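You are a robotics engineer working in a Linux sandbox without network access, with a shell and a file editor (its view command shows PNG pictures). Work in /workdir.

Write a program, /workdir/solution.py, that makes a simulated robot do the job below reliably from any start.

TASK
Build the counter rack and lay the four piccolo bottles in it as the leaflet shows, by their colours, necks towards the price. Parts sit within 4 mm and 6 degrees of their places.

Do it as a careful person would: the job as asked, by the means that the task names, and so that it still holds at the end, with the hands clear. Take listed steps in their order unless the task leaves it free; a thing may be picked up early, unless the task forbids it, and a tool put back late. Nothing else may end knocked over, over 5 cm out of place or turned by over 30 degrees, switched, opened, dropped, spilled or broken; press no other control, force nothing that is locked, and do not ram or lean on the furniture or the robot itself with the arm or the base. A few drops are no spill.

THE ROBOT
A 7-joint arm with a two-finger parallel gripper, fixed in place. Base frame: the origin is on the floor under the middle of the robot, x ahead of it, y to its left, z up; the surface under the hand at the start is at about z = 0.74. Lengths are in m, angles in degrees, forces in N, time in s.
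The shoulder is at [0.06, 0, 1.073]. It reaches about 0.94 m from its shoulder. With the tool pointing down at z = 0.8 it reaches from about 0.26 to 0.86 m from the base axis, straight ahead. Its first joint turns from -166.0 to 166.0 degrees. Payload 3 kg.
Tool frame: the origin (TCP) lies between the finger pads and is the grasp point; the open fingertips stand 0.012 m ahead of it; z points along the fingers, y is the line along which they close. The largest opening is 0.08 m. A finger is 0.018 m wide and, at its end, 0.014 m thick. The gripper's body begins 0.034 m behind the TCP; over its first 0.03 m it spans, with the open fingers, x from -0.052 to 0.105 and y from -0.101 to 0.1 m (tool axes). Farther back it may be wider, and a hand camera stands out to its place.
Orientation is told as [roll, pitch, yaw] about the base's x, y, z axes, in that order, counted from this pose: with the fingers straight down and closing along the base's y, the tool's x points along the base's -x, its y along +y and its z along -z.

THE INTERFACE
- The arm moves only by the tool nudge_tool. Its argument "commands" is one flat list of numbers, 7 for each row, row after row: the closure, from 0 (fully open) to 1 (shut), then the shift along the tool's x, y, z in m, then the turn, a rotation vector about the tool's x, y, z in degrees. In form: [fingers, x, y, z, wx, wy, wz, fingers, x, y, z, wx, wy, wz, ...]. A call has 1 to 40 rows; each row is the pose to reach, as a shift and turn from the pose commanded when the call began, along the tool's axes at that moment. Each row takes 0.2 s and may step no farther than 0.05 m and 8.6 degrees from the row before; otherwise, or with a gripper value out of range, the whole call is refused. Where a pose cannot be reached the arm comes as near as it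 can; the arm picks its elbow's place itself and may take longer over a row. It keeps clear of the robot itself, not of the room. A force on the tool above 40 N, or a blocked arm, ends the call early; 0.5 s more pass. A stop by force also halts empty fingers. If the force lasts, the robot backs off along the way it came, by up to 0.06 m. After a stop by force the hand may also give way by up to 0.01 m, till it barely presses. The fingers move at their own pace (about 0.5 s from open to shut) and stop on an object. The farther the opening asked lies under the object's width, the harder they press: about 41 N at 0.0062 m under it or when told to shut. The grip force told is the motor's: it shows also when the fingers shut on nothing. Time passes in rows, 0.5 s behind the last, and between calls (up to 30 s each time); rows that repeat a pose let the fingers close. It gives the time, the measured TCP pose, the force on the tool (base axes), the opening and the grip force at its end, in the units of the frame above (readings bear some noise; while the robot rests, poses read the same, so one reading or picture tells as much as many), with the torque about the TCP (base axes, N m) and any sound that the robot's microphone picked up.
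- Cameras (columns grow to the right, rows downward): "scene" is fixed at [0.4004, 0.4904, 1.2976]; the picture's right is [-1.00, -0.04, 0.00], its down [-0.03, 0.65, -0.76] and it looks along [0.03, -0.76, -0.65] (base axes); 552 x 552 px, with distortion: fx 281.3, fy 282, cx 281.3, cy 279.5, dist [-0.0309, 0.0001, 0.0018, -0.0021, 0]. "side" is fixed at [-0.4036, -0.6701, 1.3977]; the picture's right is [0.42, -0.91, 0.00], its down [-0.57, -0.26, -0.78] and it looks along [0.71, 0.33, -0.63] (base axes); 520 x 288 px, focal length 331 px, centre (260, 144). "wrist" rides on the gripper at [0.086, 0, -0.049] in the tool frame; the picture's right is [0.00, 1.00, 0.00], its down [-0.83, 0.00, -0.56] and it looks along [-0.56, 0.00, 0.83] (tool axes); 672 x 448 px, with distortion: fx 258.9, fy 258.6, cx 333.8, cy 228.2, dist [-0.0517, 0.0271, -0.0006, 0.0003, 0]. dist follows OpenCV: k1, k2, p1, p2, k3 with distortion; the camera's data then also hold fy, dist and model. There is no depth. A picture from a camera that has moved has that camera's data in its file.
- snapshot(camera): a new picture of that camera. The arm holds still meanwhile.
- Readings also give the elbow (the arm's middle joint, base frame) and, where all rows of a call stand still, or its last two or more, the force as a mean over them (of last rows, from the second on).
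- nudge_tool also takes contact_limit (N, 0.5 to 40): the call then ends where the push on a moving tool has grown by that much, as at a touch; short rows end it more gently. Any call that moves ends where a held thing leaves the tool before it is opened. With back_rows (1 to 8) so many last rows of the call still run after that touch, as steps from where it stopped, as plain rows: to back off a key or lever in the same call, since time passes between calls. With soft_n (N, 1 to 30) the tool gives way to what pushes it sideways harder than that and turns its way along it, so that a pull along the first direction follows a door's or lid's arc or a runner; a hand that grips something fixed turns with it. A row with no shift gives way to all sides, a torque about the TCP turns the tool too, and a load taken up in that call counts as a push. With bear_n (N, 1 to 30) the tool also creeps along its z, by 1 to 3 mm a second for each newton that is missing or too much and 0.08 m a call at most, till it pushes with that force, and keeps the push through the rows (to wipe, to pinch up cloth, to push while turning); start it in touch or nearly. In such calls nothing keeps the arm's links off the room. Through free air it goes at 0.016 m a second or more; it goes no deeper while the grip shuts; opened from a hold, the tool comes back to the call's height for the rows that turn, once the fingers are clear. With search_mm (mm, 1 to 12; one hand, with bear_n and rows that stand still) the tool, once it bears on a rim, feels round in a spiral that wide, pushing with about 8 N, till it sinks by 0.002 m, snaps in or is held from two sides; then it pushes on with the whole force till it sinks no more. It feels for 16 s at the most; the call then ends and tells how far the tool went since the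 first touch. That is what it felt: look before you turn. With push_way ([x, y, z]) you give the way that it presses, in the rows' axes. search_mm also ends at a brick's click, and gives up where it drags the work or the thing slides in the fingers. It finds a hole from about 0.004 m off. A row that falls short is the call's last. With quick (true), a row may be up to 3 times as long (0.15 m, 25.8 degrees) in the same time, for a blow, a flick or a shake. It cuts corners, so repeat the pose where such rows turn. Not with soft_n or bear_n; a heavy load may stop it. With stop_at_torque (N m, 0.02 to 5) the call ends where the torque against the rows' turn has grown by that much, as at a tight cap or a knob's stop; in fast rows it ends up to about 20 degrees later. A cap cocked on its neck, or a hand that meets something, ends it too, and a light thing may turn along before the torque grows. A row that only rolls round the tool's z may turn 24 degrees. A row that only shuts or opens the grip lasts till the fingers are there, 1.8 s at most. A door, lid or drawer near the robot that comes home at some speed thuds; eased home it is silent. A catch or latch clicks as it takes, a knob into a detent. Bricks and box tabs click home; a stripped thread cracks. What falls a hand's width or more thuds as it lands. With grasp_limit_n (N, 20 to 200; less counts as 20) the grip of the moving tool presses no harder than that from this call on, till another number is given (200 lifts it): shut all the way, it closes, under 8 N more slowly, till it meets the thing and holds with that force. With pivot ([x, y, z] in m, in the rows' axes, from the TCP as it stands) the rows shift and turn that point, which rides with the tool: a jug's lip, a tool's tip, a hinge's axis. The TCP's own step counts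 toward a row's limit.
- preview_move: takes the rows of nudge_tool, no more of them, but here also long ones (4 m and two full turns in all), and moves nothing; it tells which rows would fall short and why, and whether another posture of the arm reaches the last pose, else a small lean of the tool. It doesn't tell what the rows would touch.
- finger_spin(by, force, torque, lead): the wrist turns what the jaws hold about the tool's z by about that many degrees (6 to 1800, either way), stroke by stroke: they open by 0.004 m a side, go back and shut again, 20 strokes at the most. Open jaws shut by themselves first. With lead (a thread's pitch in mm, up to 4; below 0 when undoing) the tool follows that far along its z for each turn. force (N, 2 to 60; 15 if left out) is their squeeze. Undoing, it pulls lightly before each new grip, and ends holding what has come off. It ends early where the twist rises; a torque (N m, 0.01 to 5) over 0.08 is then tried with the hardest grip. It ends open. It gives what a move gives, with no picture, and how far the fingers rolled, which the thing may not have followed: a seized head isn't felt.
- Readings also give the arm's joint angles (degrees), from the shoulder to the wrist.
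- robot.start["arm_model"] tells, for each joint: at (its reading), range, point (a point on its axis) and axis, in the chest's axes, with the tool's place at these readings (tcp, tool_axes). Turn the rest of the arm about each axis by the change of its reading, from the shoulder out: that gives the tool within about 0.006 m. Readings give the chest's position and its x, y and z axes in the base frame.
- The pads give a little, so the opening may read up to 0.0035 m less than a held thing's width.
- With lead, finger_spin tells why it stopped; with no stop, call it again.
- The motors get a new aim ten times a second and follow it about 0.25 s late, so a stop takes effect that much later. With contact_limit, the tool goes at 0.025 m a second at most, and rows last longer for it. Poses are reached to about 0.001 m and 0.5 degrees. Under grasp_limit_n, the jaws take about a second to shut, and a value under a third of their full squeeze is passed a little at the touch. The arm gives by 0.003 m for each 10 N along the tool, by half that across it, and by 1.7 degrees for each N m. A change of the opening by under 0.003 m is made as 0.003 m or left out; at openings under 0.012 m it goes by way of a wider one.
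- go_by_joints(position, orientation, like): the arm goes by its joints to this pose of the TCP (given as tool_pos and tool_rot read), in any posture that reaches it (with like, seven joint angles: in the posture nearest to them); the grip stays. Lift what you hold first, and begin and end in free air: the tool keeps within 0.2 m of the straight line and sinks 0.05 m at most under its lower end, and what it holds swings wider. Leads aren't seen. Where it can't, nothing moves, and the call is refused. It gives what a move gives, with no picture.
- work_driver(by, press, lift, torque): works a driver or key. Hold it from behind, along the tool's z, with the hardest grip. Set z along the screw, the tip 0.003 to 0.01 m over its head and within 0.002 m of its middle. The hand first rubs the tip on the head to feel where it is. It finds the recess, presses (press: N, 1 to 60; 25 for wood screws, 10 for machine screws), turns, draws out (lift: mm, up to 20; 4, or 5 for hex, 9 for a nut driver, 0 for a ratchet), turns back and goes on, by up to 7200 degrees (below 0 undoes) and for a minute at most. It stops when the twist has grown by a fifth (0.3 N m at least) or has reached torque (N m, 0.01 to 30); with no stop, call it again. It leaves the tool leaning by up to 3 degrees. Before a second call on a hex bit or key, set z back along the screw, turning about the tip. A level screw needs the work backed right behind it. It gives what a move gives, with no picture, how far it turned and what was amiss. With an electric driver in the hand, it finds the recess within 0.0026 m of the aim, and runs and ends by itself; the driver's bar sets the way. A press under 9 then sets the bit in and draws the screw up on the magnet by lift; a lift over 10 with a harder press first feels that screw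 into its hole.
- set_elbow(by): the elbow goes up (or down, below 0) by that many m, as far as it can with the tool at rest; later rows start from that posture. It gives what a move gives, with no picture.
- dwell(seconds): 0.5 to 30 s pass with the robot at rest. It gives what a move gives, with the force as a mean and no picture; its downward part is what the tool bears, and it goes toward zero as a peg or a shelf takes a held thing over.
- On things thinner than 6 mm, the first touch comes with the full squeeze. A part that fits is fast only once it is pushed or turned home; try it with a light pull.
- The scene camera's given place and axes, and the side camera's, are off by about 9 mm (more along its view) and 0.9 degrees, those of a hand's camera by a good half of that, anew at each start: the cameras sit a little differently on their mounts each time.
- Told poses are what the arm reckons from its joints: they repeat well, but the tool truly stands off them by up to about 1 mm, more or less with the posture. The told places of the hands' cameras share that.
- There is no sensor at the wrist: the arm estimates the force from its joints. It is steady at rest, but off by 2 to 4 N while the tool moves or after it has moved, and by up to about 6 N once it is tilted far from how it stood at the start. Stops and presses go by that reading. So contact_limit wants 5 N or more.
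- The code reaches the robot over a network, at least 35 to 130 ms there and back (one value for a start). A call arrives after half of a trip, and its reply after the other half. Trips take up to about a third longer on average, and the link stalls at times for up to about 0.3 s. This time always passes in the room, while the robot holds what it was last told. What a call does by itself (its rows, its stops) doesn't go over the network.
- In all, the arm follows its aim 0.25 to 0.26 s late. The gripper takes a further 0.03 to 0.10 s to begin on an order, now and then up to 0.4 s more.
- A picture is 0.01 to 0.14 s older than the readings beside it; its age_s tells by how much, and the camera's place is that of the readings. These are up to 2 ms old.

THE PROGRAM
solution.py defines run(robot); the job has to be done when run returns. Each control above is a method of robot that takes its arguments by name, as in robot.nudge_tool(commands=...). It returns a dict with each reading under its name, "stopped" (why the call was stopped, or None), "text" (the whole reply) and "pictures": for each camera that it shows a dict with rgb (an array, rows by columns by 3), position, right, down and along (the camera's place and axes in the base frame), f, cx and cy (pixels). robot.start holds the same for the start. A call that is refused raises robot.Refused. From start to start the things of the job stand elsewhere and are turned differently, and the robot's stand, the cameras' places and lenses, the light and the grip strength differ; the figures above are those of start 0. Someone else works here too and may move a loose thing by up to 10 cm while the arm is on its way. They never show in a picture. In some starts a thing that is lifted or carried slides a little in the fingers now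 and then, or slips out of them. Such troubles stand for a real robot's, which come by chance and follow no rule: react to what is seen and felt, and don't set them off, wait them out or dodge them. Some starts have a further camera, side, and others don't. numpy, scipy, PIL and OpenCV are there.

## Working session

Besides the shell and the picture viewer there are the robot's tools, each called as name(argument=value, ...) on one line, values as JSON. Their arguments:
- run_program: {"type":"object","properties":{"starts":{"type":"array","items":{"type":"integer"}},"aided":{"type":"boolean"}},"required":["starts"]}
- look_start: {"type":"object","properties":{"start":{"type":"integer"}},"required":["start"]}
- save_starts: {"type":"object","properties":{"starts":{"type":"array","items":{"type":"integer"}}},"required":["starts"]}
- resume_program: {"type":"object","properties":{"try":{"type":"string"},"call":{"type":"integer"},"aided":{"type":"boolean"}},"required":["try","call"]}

Start 0 reads:
t: 0.0
tool_pos: [0.4658, -0.0721, 1.0072]
tool_rot: [0.0, 0.0, 0.0]
wrist_force: [0.0, 0.0, 0.0]
ft_torque: [0.0, 0.0, 0.0]
grip_width: 0.08
gripper_force: 0.0
joint angles: [-6.1, -18.6, -4.0, 148.7, -1.7, 49.8, -8.8]
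elbow: [0.037, -0.003, 1.3989]
chest position: [0.0, 0.0, 1.073]
chest axes: [[1.0, -0.0002, 0.0], [0.0002, 1.0, 0.0], [0.0, 0.0, 1.0]]
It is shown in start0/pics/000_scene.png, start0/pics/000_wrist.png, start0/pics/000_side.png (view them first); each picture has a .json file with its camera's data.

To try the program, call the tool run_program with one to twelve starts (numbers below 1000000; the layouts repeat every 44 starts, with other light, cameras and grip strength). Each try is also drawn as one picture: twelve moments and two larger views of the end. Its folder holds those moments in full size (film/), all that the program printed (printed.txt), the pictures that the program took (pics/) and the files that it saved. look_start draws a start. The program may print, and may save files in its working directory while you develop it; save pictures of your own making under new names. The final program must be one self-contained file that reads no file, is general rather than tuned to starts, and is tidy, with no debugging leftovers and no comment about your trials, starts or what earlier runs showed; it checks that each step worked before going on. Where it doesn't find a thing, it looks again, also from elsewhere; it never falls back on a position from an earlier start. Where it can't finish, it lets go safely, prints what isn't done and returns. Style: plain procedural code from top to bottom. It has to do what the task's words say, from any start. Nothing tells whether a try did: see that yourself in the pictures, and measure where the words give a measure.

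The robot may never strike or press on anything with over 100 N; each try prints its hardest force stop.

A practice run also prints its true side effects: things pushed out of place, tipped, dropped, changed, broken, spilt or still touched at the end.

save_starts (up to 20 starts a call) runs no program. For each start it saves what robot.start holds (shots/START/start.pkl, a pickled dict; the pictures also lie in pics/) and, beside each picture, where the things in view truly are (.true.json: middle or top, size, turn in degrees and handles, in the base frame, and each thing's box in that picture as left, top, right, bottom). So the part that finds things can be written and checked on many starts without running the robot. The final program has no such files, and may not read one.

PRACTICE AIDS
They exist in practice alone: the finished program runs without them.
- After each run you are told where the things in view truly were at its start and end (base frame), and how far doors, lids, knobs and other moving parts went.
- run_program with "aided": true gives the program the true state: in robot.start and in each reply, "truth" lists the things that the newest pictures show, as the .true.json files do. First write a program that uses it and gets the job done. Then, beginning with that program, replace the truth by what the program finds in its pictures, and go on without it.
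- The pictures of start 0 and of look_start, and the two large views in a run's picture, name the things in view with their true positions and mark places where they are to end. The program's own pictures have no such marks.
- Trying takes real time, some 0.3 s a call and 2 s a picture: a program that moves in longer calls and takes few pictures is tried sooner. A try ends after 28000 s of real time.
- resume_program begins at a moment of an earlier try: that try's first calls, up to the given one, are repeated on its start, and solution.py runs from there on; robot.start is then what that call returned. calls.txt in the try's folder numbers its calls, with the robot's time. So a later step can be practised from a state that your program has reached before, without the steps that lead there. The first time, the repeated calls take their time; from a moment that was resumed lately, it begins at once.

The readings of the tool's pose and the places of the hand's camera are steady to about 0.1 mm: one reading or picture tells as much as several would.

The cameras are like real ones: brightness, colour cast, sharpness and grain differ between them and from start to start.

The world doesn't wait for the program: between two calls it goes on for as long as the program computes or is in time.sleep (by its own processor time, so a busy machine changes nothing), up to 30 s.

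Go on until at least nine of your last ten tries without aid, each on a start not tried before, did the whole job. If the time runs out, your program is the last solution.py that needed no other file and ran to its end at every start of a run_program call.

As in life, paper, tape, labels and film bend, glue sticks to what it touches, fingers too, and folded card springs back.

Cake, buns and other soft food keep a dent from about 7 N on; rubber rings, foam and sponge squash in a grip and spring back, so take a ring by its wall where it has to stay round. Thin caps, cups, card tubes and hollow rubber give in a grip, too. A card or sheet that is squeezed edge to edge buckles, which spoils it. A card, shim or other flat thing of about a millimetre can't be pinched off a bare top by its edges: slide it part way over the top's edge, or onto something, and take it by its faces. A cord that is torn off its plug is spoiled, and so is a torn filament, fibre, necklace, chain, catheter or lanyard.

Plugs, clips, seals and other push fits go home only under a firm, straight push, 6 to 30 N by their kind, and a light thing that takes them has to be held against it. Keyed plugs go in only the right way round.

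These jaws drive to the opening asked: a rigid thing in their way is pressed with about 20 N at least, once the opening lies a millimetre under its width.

```bash
cd /workdir; ls -laR . | head -50; cat start0/pics/*.json; nproc; free -g; python3 -c "import cv2, scipy, numpy; print(cv2.__version__, scipy.__version__, numpy.__version__)"
```

```text
.:
total 16
drwxr-xr-x  4 agent agent 4096 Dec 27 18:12 .
drwxr-xr-x 22 root  root  4096 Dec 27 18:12 ..
drwxr-xr-x  2 agent agent 4096 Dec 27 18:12 pics
drwxr-xr-x  3 agent agent 4096 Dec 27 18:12 start0

./pics:
total 8
drwxr-xr-x 2 agent agent 4096 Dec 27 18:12 .
drwxr-xr-x 4 agent agent 4096 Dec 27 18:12 ..

./start0:
total 12
drwxr-xr-x 3 agent agent 4096 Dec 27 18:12 .
drwxr-xr-x 4 agent agent 4096 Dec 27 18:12 ..
drwxr-xr-x 2 agent agent 4096 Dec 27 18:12 pics

./start0/pics:
total 1176
drwxr-xr-x 2 agent agent   4096 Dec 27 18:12 .
drwxr-xr-x 3 agent agent   4096 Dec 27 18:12 ..
-rw-r--r-- 1 agent agent    277 Jan  1  1970 000_scene.json
-rw-r--r-- 1 agent agent 466038 Jan  1  1970 000_scene.png
-rw-r--r-- 1 agent agent    196 Jan  1  1970 000_side.json
-rw-r--r-- 1 agent agent 260034 Jan  1  1970 000_side.png
-rw-r--r-- 1 agent agent    273 Jan  1  1970 000_wrist.json
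-rw-r--r-- 1 agent agent 453559 Jan  1  1970 000_wrist.png
{"position": [0.4004, 0.4904, 1.2976], "right": [-0.9993, -0.0384, 0.0], "down": [-0.0251, 0.6536, -0.7564], "along": [0.029, -0.7559, -0.6541], "f": 281.3, "cx": 281.3, "cy": 279.5, "fy": 282.0, "dist": [-0.0309, 0.0001, 0.0018, -0.0021, 0], "model": "radial", "age_s": 0.066}{"position": [-0.4036, -0.6701, 1.3977], "right": [0.4202, -0.9074, 0.0], "down": [-0.57, -0.2639, -0.7781], "along": [0.7061, 0.327, -0.6281], "f": 331.2, "cx": 260.0, "cy": 144.0, "age_s": 0.08}{"position": [0.3809, -0.0727, 1.0564], "right": [-0.0004, 1.0, -0.0003], "down": [0.8269, 0.0005, 0.5623], "along": [0.5623, 0.0, -0.8269], "f": 258.9, "cx": 333.8, "cy": 228.2, "fy": 258.6, "dist": [-0.0517, 0.0271, -0.0006, 0.0003, 0], "model": "radial", "age_s": 0.044}2
               total        used        free      shared  buff/cache   available
Mem:               3           0           3           0           0           3
Swap:              0           0           0
4.12.0 1.16.1 2.3.5
```

View /workdir/start0/pics/000_scene.png

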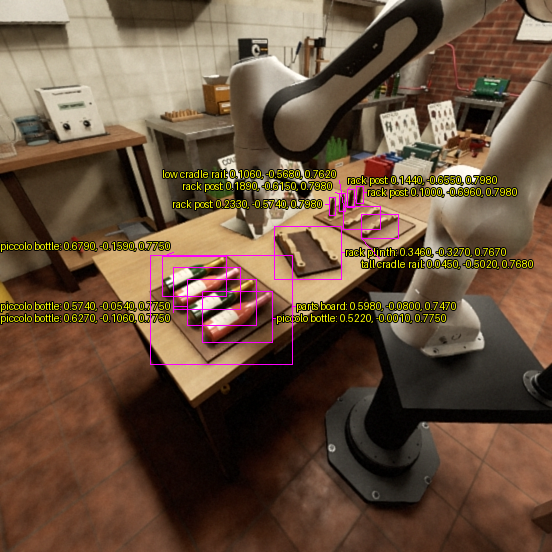

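View /workdir/start0/pics/000_wrist.png

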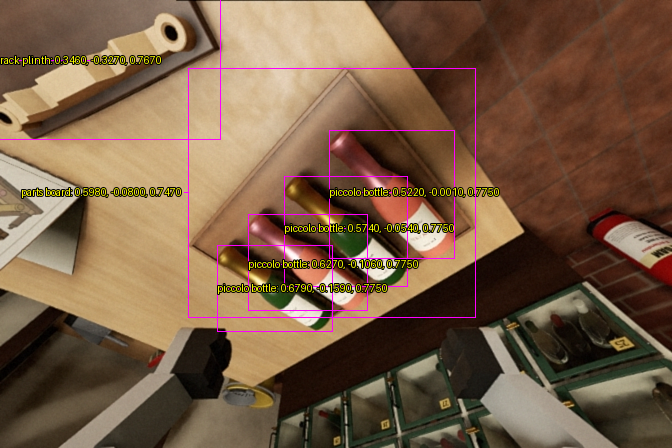

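View /workdir/start0/pics/000_side.png

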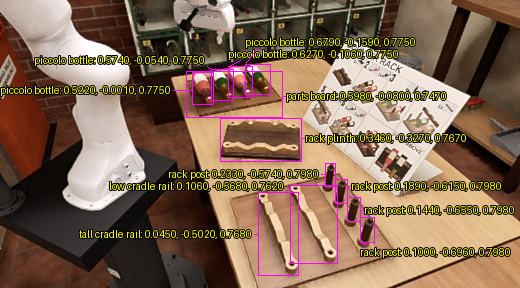

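save_starts(starts=[0,1,2,3,4,5,6,7,8,9,10,11,12,13,14,15,16,17,18,19])

```text
shots/0: start.pkl, pics/000_scene.true.json, pics/000_wrist.true.json, pics/000_side.true.json
shots/1: start.pkl, pics/000_scene.true.json, pics/000_wrist.true.json, pics/000_side.true.json
shots/2: start.pkl, pics/000_scene.true.json, pics/000_wrist.true.json, pics/000_side.true.json
shots/3: start.pkl, pics/000_scene.true.json, pics/000_wrist.true.json, pics/000_side.true.json
shots/4: start.pkl, pics/000_scene.true.json, pics/000_wrist.true.json, pics/000_side.true.json
shots/5: start.pkl, pics/000_scene.true.json, pics/000_wrist.true.json, pics/000_side.true.json
shots/6: start.pkl, pics/000_scene.true.json, pics/000_wrist.true.json, pics/000_side.true.json
shots/7: start.pkl, pics/000_scene.true.json, pics/000_wrist.true.json, pics/000_side.true.json
shots/8: start.pkl, pics/000_scene.true.json, pics/000_wrist.true.json, pics/000_side.true.json
shots/9: start.pkl, pics/000_scene.true.json, pics/000_wrist.true.json, pics/000_side.true.json
shots/10: start.pkl, pics/000_scene.true.json, pics/000_wrist.true.json, pics/000_side.true.json
shots/11: start.pkl, pics/000_scene.true.json, pics/000_wrist.true.json, pics/000_side.true.json
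shots/12: start.pkl, pics/000_scene.true.json, pics/000_wrist.true.json, pics/000_side.true.json
shots/13: start.pkl, pics/000_scene.true.json, pics/000_wrist.true.json, pics/000_side.true.json
shots/14: start.pkl, pics/000_scene.true.json, pics/000_wrist.true.json, pics/000_side.true.json
shots/15: start.pkl, pics/000_scene.true.json, pics/000_wrist.true.json, pics/000_side.true.json
shots/16: start.pkl, pics/000_scene.true.json, pics/000_wrist.true.json, pics/000_side.true.json
shots/17: start.pkl, pics/000_scene.true.json, pics/000_wrist.true.json, pics/000_side.true.json
shots/18: start.pkl, pics/000_scene.true.json, pics/000_wrist.true.json, pics/000_side.true.json
shots/19: start.pkl, pics/000_scene.true.json, pics/000_wrist.true.json, pics/000_side.true.json
```

look_start(start=1)

```text
t: 0.0
tool_pos: [0.4753, 0.0385, 1.0609]
tool_rot: [0.0, 0.0, 0.1]
wrist_force: [0.0, 0.0, 0.0]
ft_torque: [0.0, 0.0, 0.0]
grip_width: 0.08
gripper_force: 0.0
joint angles: [4.5, -22.0, 0.7, 143.3, 0.3, 58.7, 5.0]
elbow: [0.0179, -0.002, 1.3969]
chest position: [0.0, 0.0, 1.073]
chest axes: [[1.0, 0.0, 0.0], [0.0, 1.0, 0.0], [0.0, 0.0, 1.0]]
pictures: runs/002_start1/pics/000_scene.png, runs/002_start1/pics/000_wrist.png, runs/002_start1/pics/000_side.png
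```

```bash
cd /workdir; ls shots/0 shots/0/pics; for f in shots/0/pics/*.true.json; do echo $f; cat $f; echo; done; python3 -c "
import pickle
s=pickle.load(open('shots/0/start.pkl','rb'))
for k,v in s.items():
    if k!='pictures': print(k,':',v)
for k,v in s['pictures'].items(): print(k,{a:b for a,b in v.items() if a!='rgb'})
"
```

```text
shots/0:
pics
start.pkl

shots/0/pics:
000_scene.json
000_scene.png
000_scene.true.json
000_side.json
000_side.png
000_side.true.json
000_wrist.json
000_wrist.png
000_wrist.true.json
shots/0/pics/000_scene.true.json
{"time_s": 0.0, "things": [{"name": "rack plinth", "centre": [0.346, -0.327, 0.767], "size": [0.244, 0.154, 0.054], "yaw": 111.0, "tilt": 0, "foot_top_z": [0.74, 0.794], "box": [274, 226, 341, 279]}, {"name": "rack post", "centre": [0.233, -0.574, 0.798], "size": [0.02, 0.02, 0.086], "yaw": -138.0, "tilt": 0, "foot_top_z": [0.755, 0.841], "box": [329, 197, 335, 215]}, {"name": "rack post", "centre": [0.189, -0.615, 0.798], "size": [0.02, 0.02, 0.086], "yaw": -138.0, "tilt": 0, "foot_top_z": [0.755, 0.841], "box": [339, 193, 345, 211]}, {"name": "rack post", "centre": [0.144, -0.655, 0.798], "size": [0.02, 0.02, 0.086], "yaw": -138.0, "tilt": 0, "foot_top_z": [0.755, 0.841], "box": [347, 189, 354, 207]}, {"name": "rack post", "centre": [0.1, -0.696, 0.798], "size": [0.02, 0.02, 0.086], "yaw": -138.0, "tilt": 0, "foot_top_z": [0.755, 0.841], "box": [356, 186, 363, 203]}, {"name": "low cradle rail", "centre": [0.106, -0.568, 0.762], "size": [0.226, 0.026, 0.026], "yaw": -138.0, "tilt": 0, "foot_top_z": [0.749, 0.775], "box": [343, 206, 380, 229]}, {"name": "tall cradle rail", "centre": [0.045, -0.502, 0.768], "size": [0.226, 0.026, 0.038], "yaw": -138.0, "tilt": 0, "foot_top_z": [0.749, 0.787], "box": [361, 214, 398, 238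]}, {"name": "piccolo bottle", "centre": [0.574, -0.054, 0.775], "size": [0.052, 0.052, 0.196], "yaw": -45.0, "tilt": 90, "foot_top_z": [0.747, 0.802], "box": [187, 279, 256, 325]}, {"name": "piccolo bottle", "centre": [0.522, -0.001, 0.775], "size": [0.052, 0.052, 0.196], "yaw": -45.0, "tilt": 90, "foot_top_z": [0.747, 0.802], "box": [202, 291, 272, 342]}, {"name": "piccolo bottle", "centre": [0.627, -0.106, 0.775], "size": [0.052, 0.052, 0.196], "yaw": -45.0, "tilt": 90, "foot_top_z": [0.747, 0.802], "box": [173, 267, 240, 309]}, {"name": "piccolo bottle", "centre": [0.679, -0.159, 0.775], "size": [0.052, 0.052, 0.196], "yaw": -45.0, "tilt": 90, "foot_top_z": [0.747, 0.802], "box": [162, 256, 226, 296]}, {"name": "parts board", "centre": [0.598, -0.08, 0.747], "size": [0.27, 0.32, 0.014], "yaw": -135.0, "tilt": 0, "foot_top_z": [0.74, 0.754], "box": [150, 255, 292, 364]}]}
shots/0/pics/000_side.true.json
{"time_s": 0.0, "things": [{"name": "rack plinth", "centre": [0.346, -0.327, 0.767], "size": [0.244, 0.154, 0.054], "yaw": 111.0, "tilt": 0, "foot_top_z": [0.74, 0.794], "box": [220, 118, 301, 161]}, {"name": "rack post", "centre": [0.233, -0.574, 0.798], "size": [0.02, 0.02, 0.086], "yaw": -138.0, "tilt": 0, "foot_top_z": [0.755, 0.841], "box": [325, 163, 335, 186]}, {"name": "rack post", "centre": [0.189, -0.615, 0.798], "size": [0.02, 0.02, 0.086], "yaw": -138.0, "tilt": 0, "foot_top_z": [0.755, 0.841], "box": [335, 179, 347, 203]}, {"name": "rack post", "centre": [0.144, -0.655, 0.798], "size": [0.02, 0.02, 0.086], "yaw": -138.0, "tilt": 0, "foot_top_z": [0.755, 0.841], "box": [347, 197, 360, 221]}, {"name": "rack post", "centre": [0.1, -0.696, 0.798], "size": [0.02, 0.02, 0.086], "yaw": -138.0, "tilt": 0, "foot_top_z": [0.755, 0.841], "box": [360, 217, 374, 242]},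 {"name": "low cradle rail", "centre": [0.106, -0.568, 0.762], "size": [0.226, 0.026, 0.026], "yaw": -138.0, "tilt": 0, "foot_top_z": [0.749, 0.775], "box": [290, 185, 337, 263]}, {"name": "tall cradle rail", "centre": [0.045, -0.502, 0.768], "size": [0.226, 0.026, 0.038], "yaw": -138.0, "tilt": 0, "foot_top_z": [0.749, 0.787], "box": [258, 192, 298, 275]}, {"name": "piccolo bottle", "centre": [0.574, -0.054, 0.775], "size": [0.052, 0.052, 0.196], "yaw": -45.0, "tilt": 90, "foot_top_z": [0.747, 0.802], "box": [211, 69, 233, 100]}, {"name": "piccolo bottle", "centre": [0.522, -0.001, 0.775], "size": [0.052, 0.052, 0.196], "yaw": -45.0, "tilt": 90, "foot_top_z": [0.747, 0.802], "box": [192, 72, 213, 104]}, {"name": "piccolo bottle", "centre": [0.627, -0.106, 0.775], "size": [0.052, 0.052, 0.196], "yaw": -45.0, "tilt": 90, "foot_top_z": [0.747, 0.802], "box": [228, 66, 252, 97]}, {"name": "piccolo bottle", "centre": [0.679, -0.159, 0.775], "size": [0.052, 0.052, 0.196], "yaw": -45.0, "tilt": 90, "foot_top_z": [0.747, 0.802], "box": [245, 64, 270, 94]}, {"name": "parts board", "centre": [0.598, -0.08, 0.747], "size": [0.27, 0.32, 0.014], "yaw": -135.0, "tilt": 0, "foot_top_z": [0.74, 0.754], "box": [186, 71, 282, 117]}]}
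shots/0/pics/000_wrist.true.json
{"time_s": 0.0, "things": [{"name": "rack plinth", "centre": [0.346, -0.327, 0.767], "size": [0.244, 0.154, 0.054], "yaw": 111.0, "tilt": 0, "foot_top_z": [0.74, 0.794], "box": [-35, -18, 220, 139]}, {"name": "rack post", "centre": [0.233, -0.574, 0.798], "size": [0.02, 0.02, 0.086], "yaw": -138.0, "tilt": 0, "foot_top_z": [0.755, 0.841]}, {"name": "rack post", "centre": [0.189, -0.615, 0.798], "size": [0.02, 0.02, 0.086], "yaw": -138.0, "tilt": 0, "foot_top_z": [0.755, 0.841]}, {"name": "rack post", "centre": [0.144, -0.655, 0.798], "size": [0.02, 0.02, 0.086], "yaw": -138.0, "tilt": 0, "foot_top_z": [0.755, 0.841]}, {"name": "rack post", "centre": [0.1, -0.696, 0.798], "size": [0.02, 0.02, 0.086], "yaw": -138.0, "tilt": 0, "foot_top_z": [0.755, 0.841]}, {"name": "low cradle rail", "centre": [0.106, -0.568, 0.762], "size": [0.226, 0.026, 0.026], "yaw": -138.0, "tilt": 0, "foot_top_z": [0.749, 0.775]}, {"name": "tall cradle rail", "centre": [0.045, -0.502, 0.768], "size": [0.226, 0.026, 0.038], "yaw": -138.0, "tilt": 0, "foot_top_z": [0.749, 0.787]}, {"name": "piccolo bottle", "centre": [0.574, -0.054, 0.775], "size": [0.052, 0.052, 0.196], "yaw": -45.0, "tilt": 90, "foot_top_z": [0.747, 0.802], "box": [284, 176, 407, 286]}, {"name": "piccolo bottle", "centre": [0.522, -0.001, 0.775], "size": [0.052, 0.052, 0.196], "yaw": -45.0, "tilt": 90, "foot_top_z": [0.747, 0.802], "box": [329, 130, 454, 258]}, {"name": "piccolo bottle", "centre": [0.627, -0.106, 0.775], "size": [0.052, 0.052, 0.196], "yaw": -45.0, "tilt": 90, "foot_top_z": [0.747, 0.802], "box": [248, 214, 367, 310]}, {"name": "piccolo bottle", "centre": [0.679, -0.159, 0.775], "size": [0.052, 0.052, 0.196], "yaw": -45.0, "tilt": 90, "foot_top_z": [0.747, 0.802], "box": [217, 245, 332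, 331]}, {"name": "parts board", "centre": [0.598, -0.08, 0.747], "size": [0.27, 0.32, 0.014], "yaw": -135.0, "tilt": 0, "foot_top_z": [0.74, 0.754], "box": [188, 68, 475, 317]}]}
stopped : None
text : t: 0.0
tool_pos: [0.4658, -0.0721, 1.0072]
tool_rot: [0.0, 0.0, 0.0]
wrist_force: [0.0, 0.0, 0.0]
ft_torque: [0.0, 0.0, 0.0]
grip_width: 0.08
gripper_force: 0.0
joint angles: [-6.1, -18.6, -4.0, 148.7, -1.7, 49.8, -8.8]
elbow: [0.037, -0.003, 1.3989]
chest position: [0.0, 0.0, 1.073]
chest axes: [[1.0, -0.0002, 0.0], [0.0002, 1.0, 0.0], [0.0, 0.0, 1.0]]
t : 0.0
tool_pos : [0.4658, -0.0721, 1.0072]
tool_rot : [0.0, 0.0, 0.0]
wrist_force : [0.0, 0.0, 0.0]
ft_torque : [0.0, 0.0, 0.0]
grip_width : 0.08
gripper_force : 0.0
joint angles : [-6.1, -18.6, -4.0, 148.7, -1.7, 49.8, -8.8]
elbow : [0.037, -0.003, 1.3989]
chest position : [0.0, 0.0, 1.073]
chest axes : [[1.0, -0.0002, 0.0], [0.0002, 1.0, 0.0], [0.0, 0.0, 1.0]]
arm_model : {'at': [-6.07, -18.63, -4.0, 148.75, -1.67, 49.83, -8.78], 'range': [[-164.0, 164.0], [-99.0, 99.0], [-164.0, 164.0], [6.0, 174.0], [-164.0, 164.0], [-33.0, 179.0], [-209.0, 119.0]], 'point': [[0.06, 0.0, 0.0], [0.06, 0.0, 0.0], [-0.0404, 0.0107, 0.2994], [0.0365, -0.0033, 0.3257], [0.3788, -0.0586, 0.1412], [0.3788, -0.0586, 0.1412], [0.4658, -0.0721, 0.0342]], 'axis': [[0.0, 0.0, 1.0], [0.1058, 0.9944, 0.0], [-0.3177, 0.0338, 0.9476], [0.1713, 0.985, 0.0223], [0.7554, -0.1168, -0.6447], [0.1528, 0.9883, 0.0], [0.0005, -0.0001, -1.0]], 'slides': [False, False, False, False, False, False, False], 'tcp': [0.4659, -0.0721, -0.0658], 'tool_axes': [[-1.0, 0.0001, -0.0005], [0.0001, 1.0, -0.0001], [0.0005, -0.0001, -1.0]]}
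scene {'position': array([0.4004, 0.4904, 1.2976]), 'right': array([-0.9993, -0.0384,  0.    ]), 'down': array([-0.0251,  0.6536, -0.7564]), 'along': array([ 0.029 , -0.7559, -0.6541]), 'f': 281.3, 'cx': 281.3, 'cy': 279.5, 'fy': 282.0, 'dist': array([-0.0309,  0.0001,  0.0018, -0.0021,  0.    ]), 'model': 'radial', 'age_s': 0.066}
wrist {'position': array([ 0.3809, -0.0727,  1.0564]), 'right': array([-4.e-04,  1.e+00, -3.e-04]), 'down': array([8.269e-01, 5.000e-04, 5.623e-01]), 'along': array([ 0.5623,  0.    , -0.8269]), 'f': 258.9, 'cx': 333.8, 'cy': 228.2, 'fy': 258.6, 'dist': array([-0.0517,  0.0271, -0.0006,  0.0003,  0.    ]), 'model': 'radial', 'age_s': 0.044}
side {'position': array([-0.4036, -0.6701,  1.3977]), 'right': array([ 0.4202, -0.9074,  0.    ]), 'down': array([-0.57  , -0.2639, -0.7781]), 'along': array([ 0.7061,  0.327 , -0.6281]), 'f': 331.2, 'cx': 260.0, 'cy': 144.0, 'age_s': 0.08}
```

View /workdir/runs/002_start1/pics/000_scene.png

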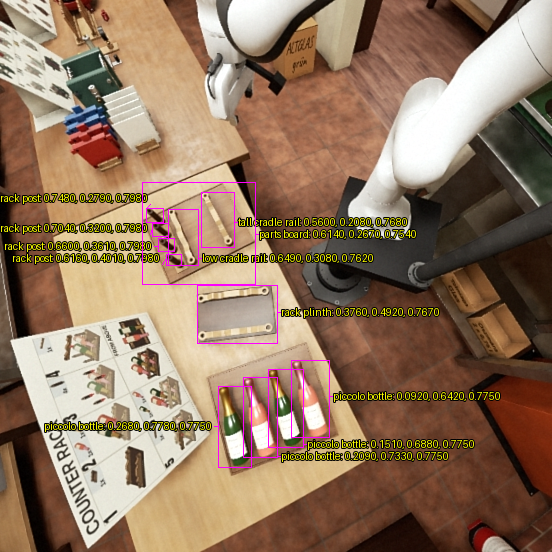

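View /workdir/runs/002_start1/pics/000_wrist.png

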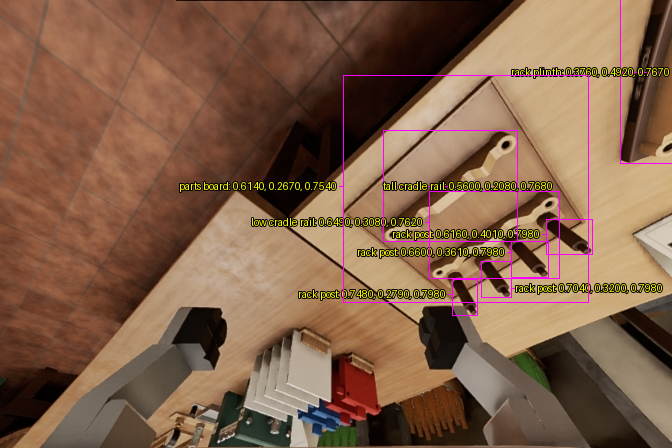

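save_starts(starts=[20,21,22,23,24,25,26,27,28,29,30,31])

```text
shots/20: start.pkl, pics/000_scene.true.json, pics/000_wrist.true.json, pics/000_side.true.json
shots/21: start.pkl, pics/000_scene.true.json, pics/000_wrist.true.json, pics/000_side.true.json
shots/22: start.pkl, pics/000_scene.true.json, pics/000_wrist.true.json, pics/000_side.true.json
shots/23: start.pkl, pics/000_scene.true.json, pics/000_wrist.true.json, pics/000_side.true.json
shots/24: start.pkl, pics/000_scene.true.json, pics/000_wrist.true.json, pics/000_side.true.json
shots/25: start.pkl, pics/000_scene.true.json, pics/000_wrist.true.json, pics/000_side.true.json
shots/26: start.pkl, pics/000_scene.true.json, pics/000_wrist.true.json, pics/000_side.true.json
shots/27: start.pkl, pics/000_scene.true.json, pics/000_wrist.true.json, pics/000_side.true.json
shots/28: start.pkl, pics/000_scene.true.json, pics/000_wrist.true.json, pics/000_side.true.json
shots/29: start.pkl, pics/000_scene.true.json, pics/000_wrist.true.json, pics/000_side.true.json
shots/30: start.pkl, pics/000_scene.true.json, pics/000_wrist.true.json, pics/000_side.true.json
shots/31: start.pkl, pics/000_scene.true.json, pics/000_wrist.true.json, pics/000_side.true.json
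```

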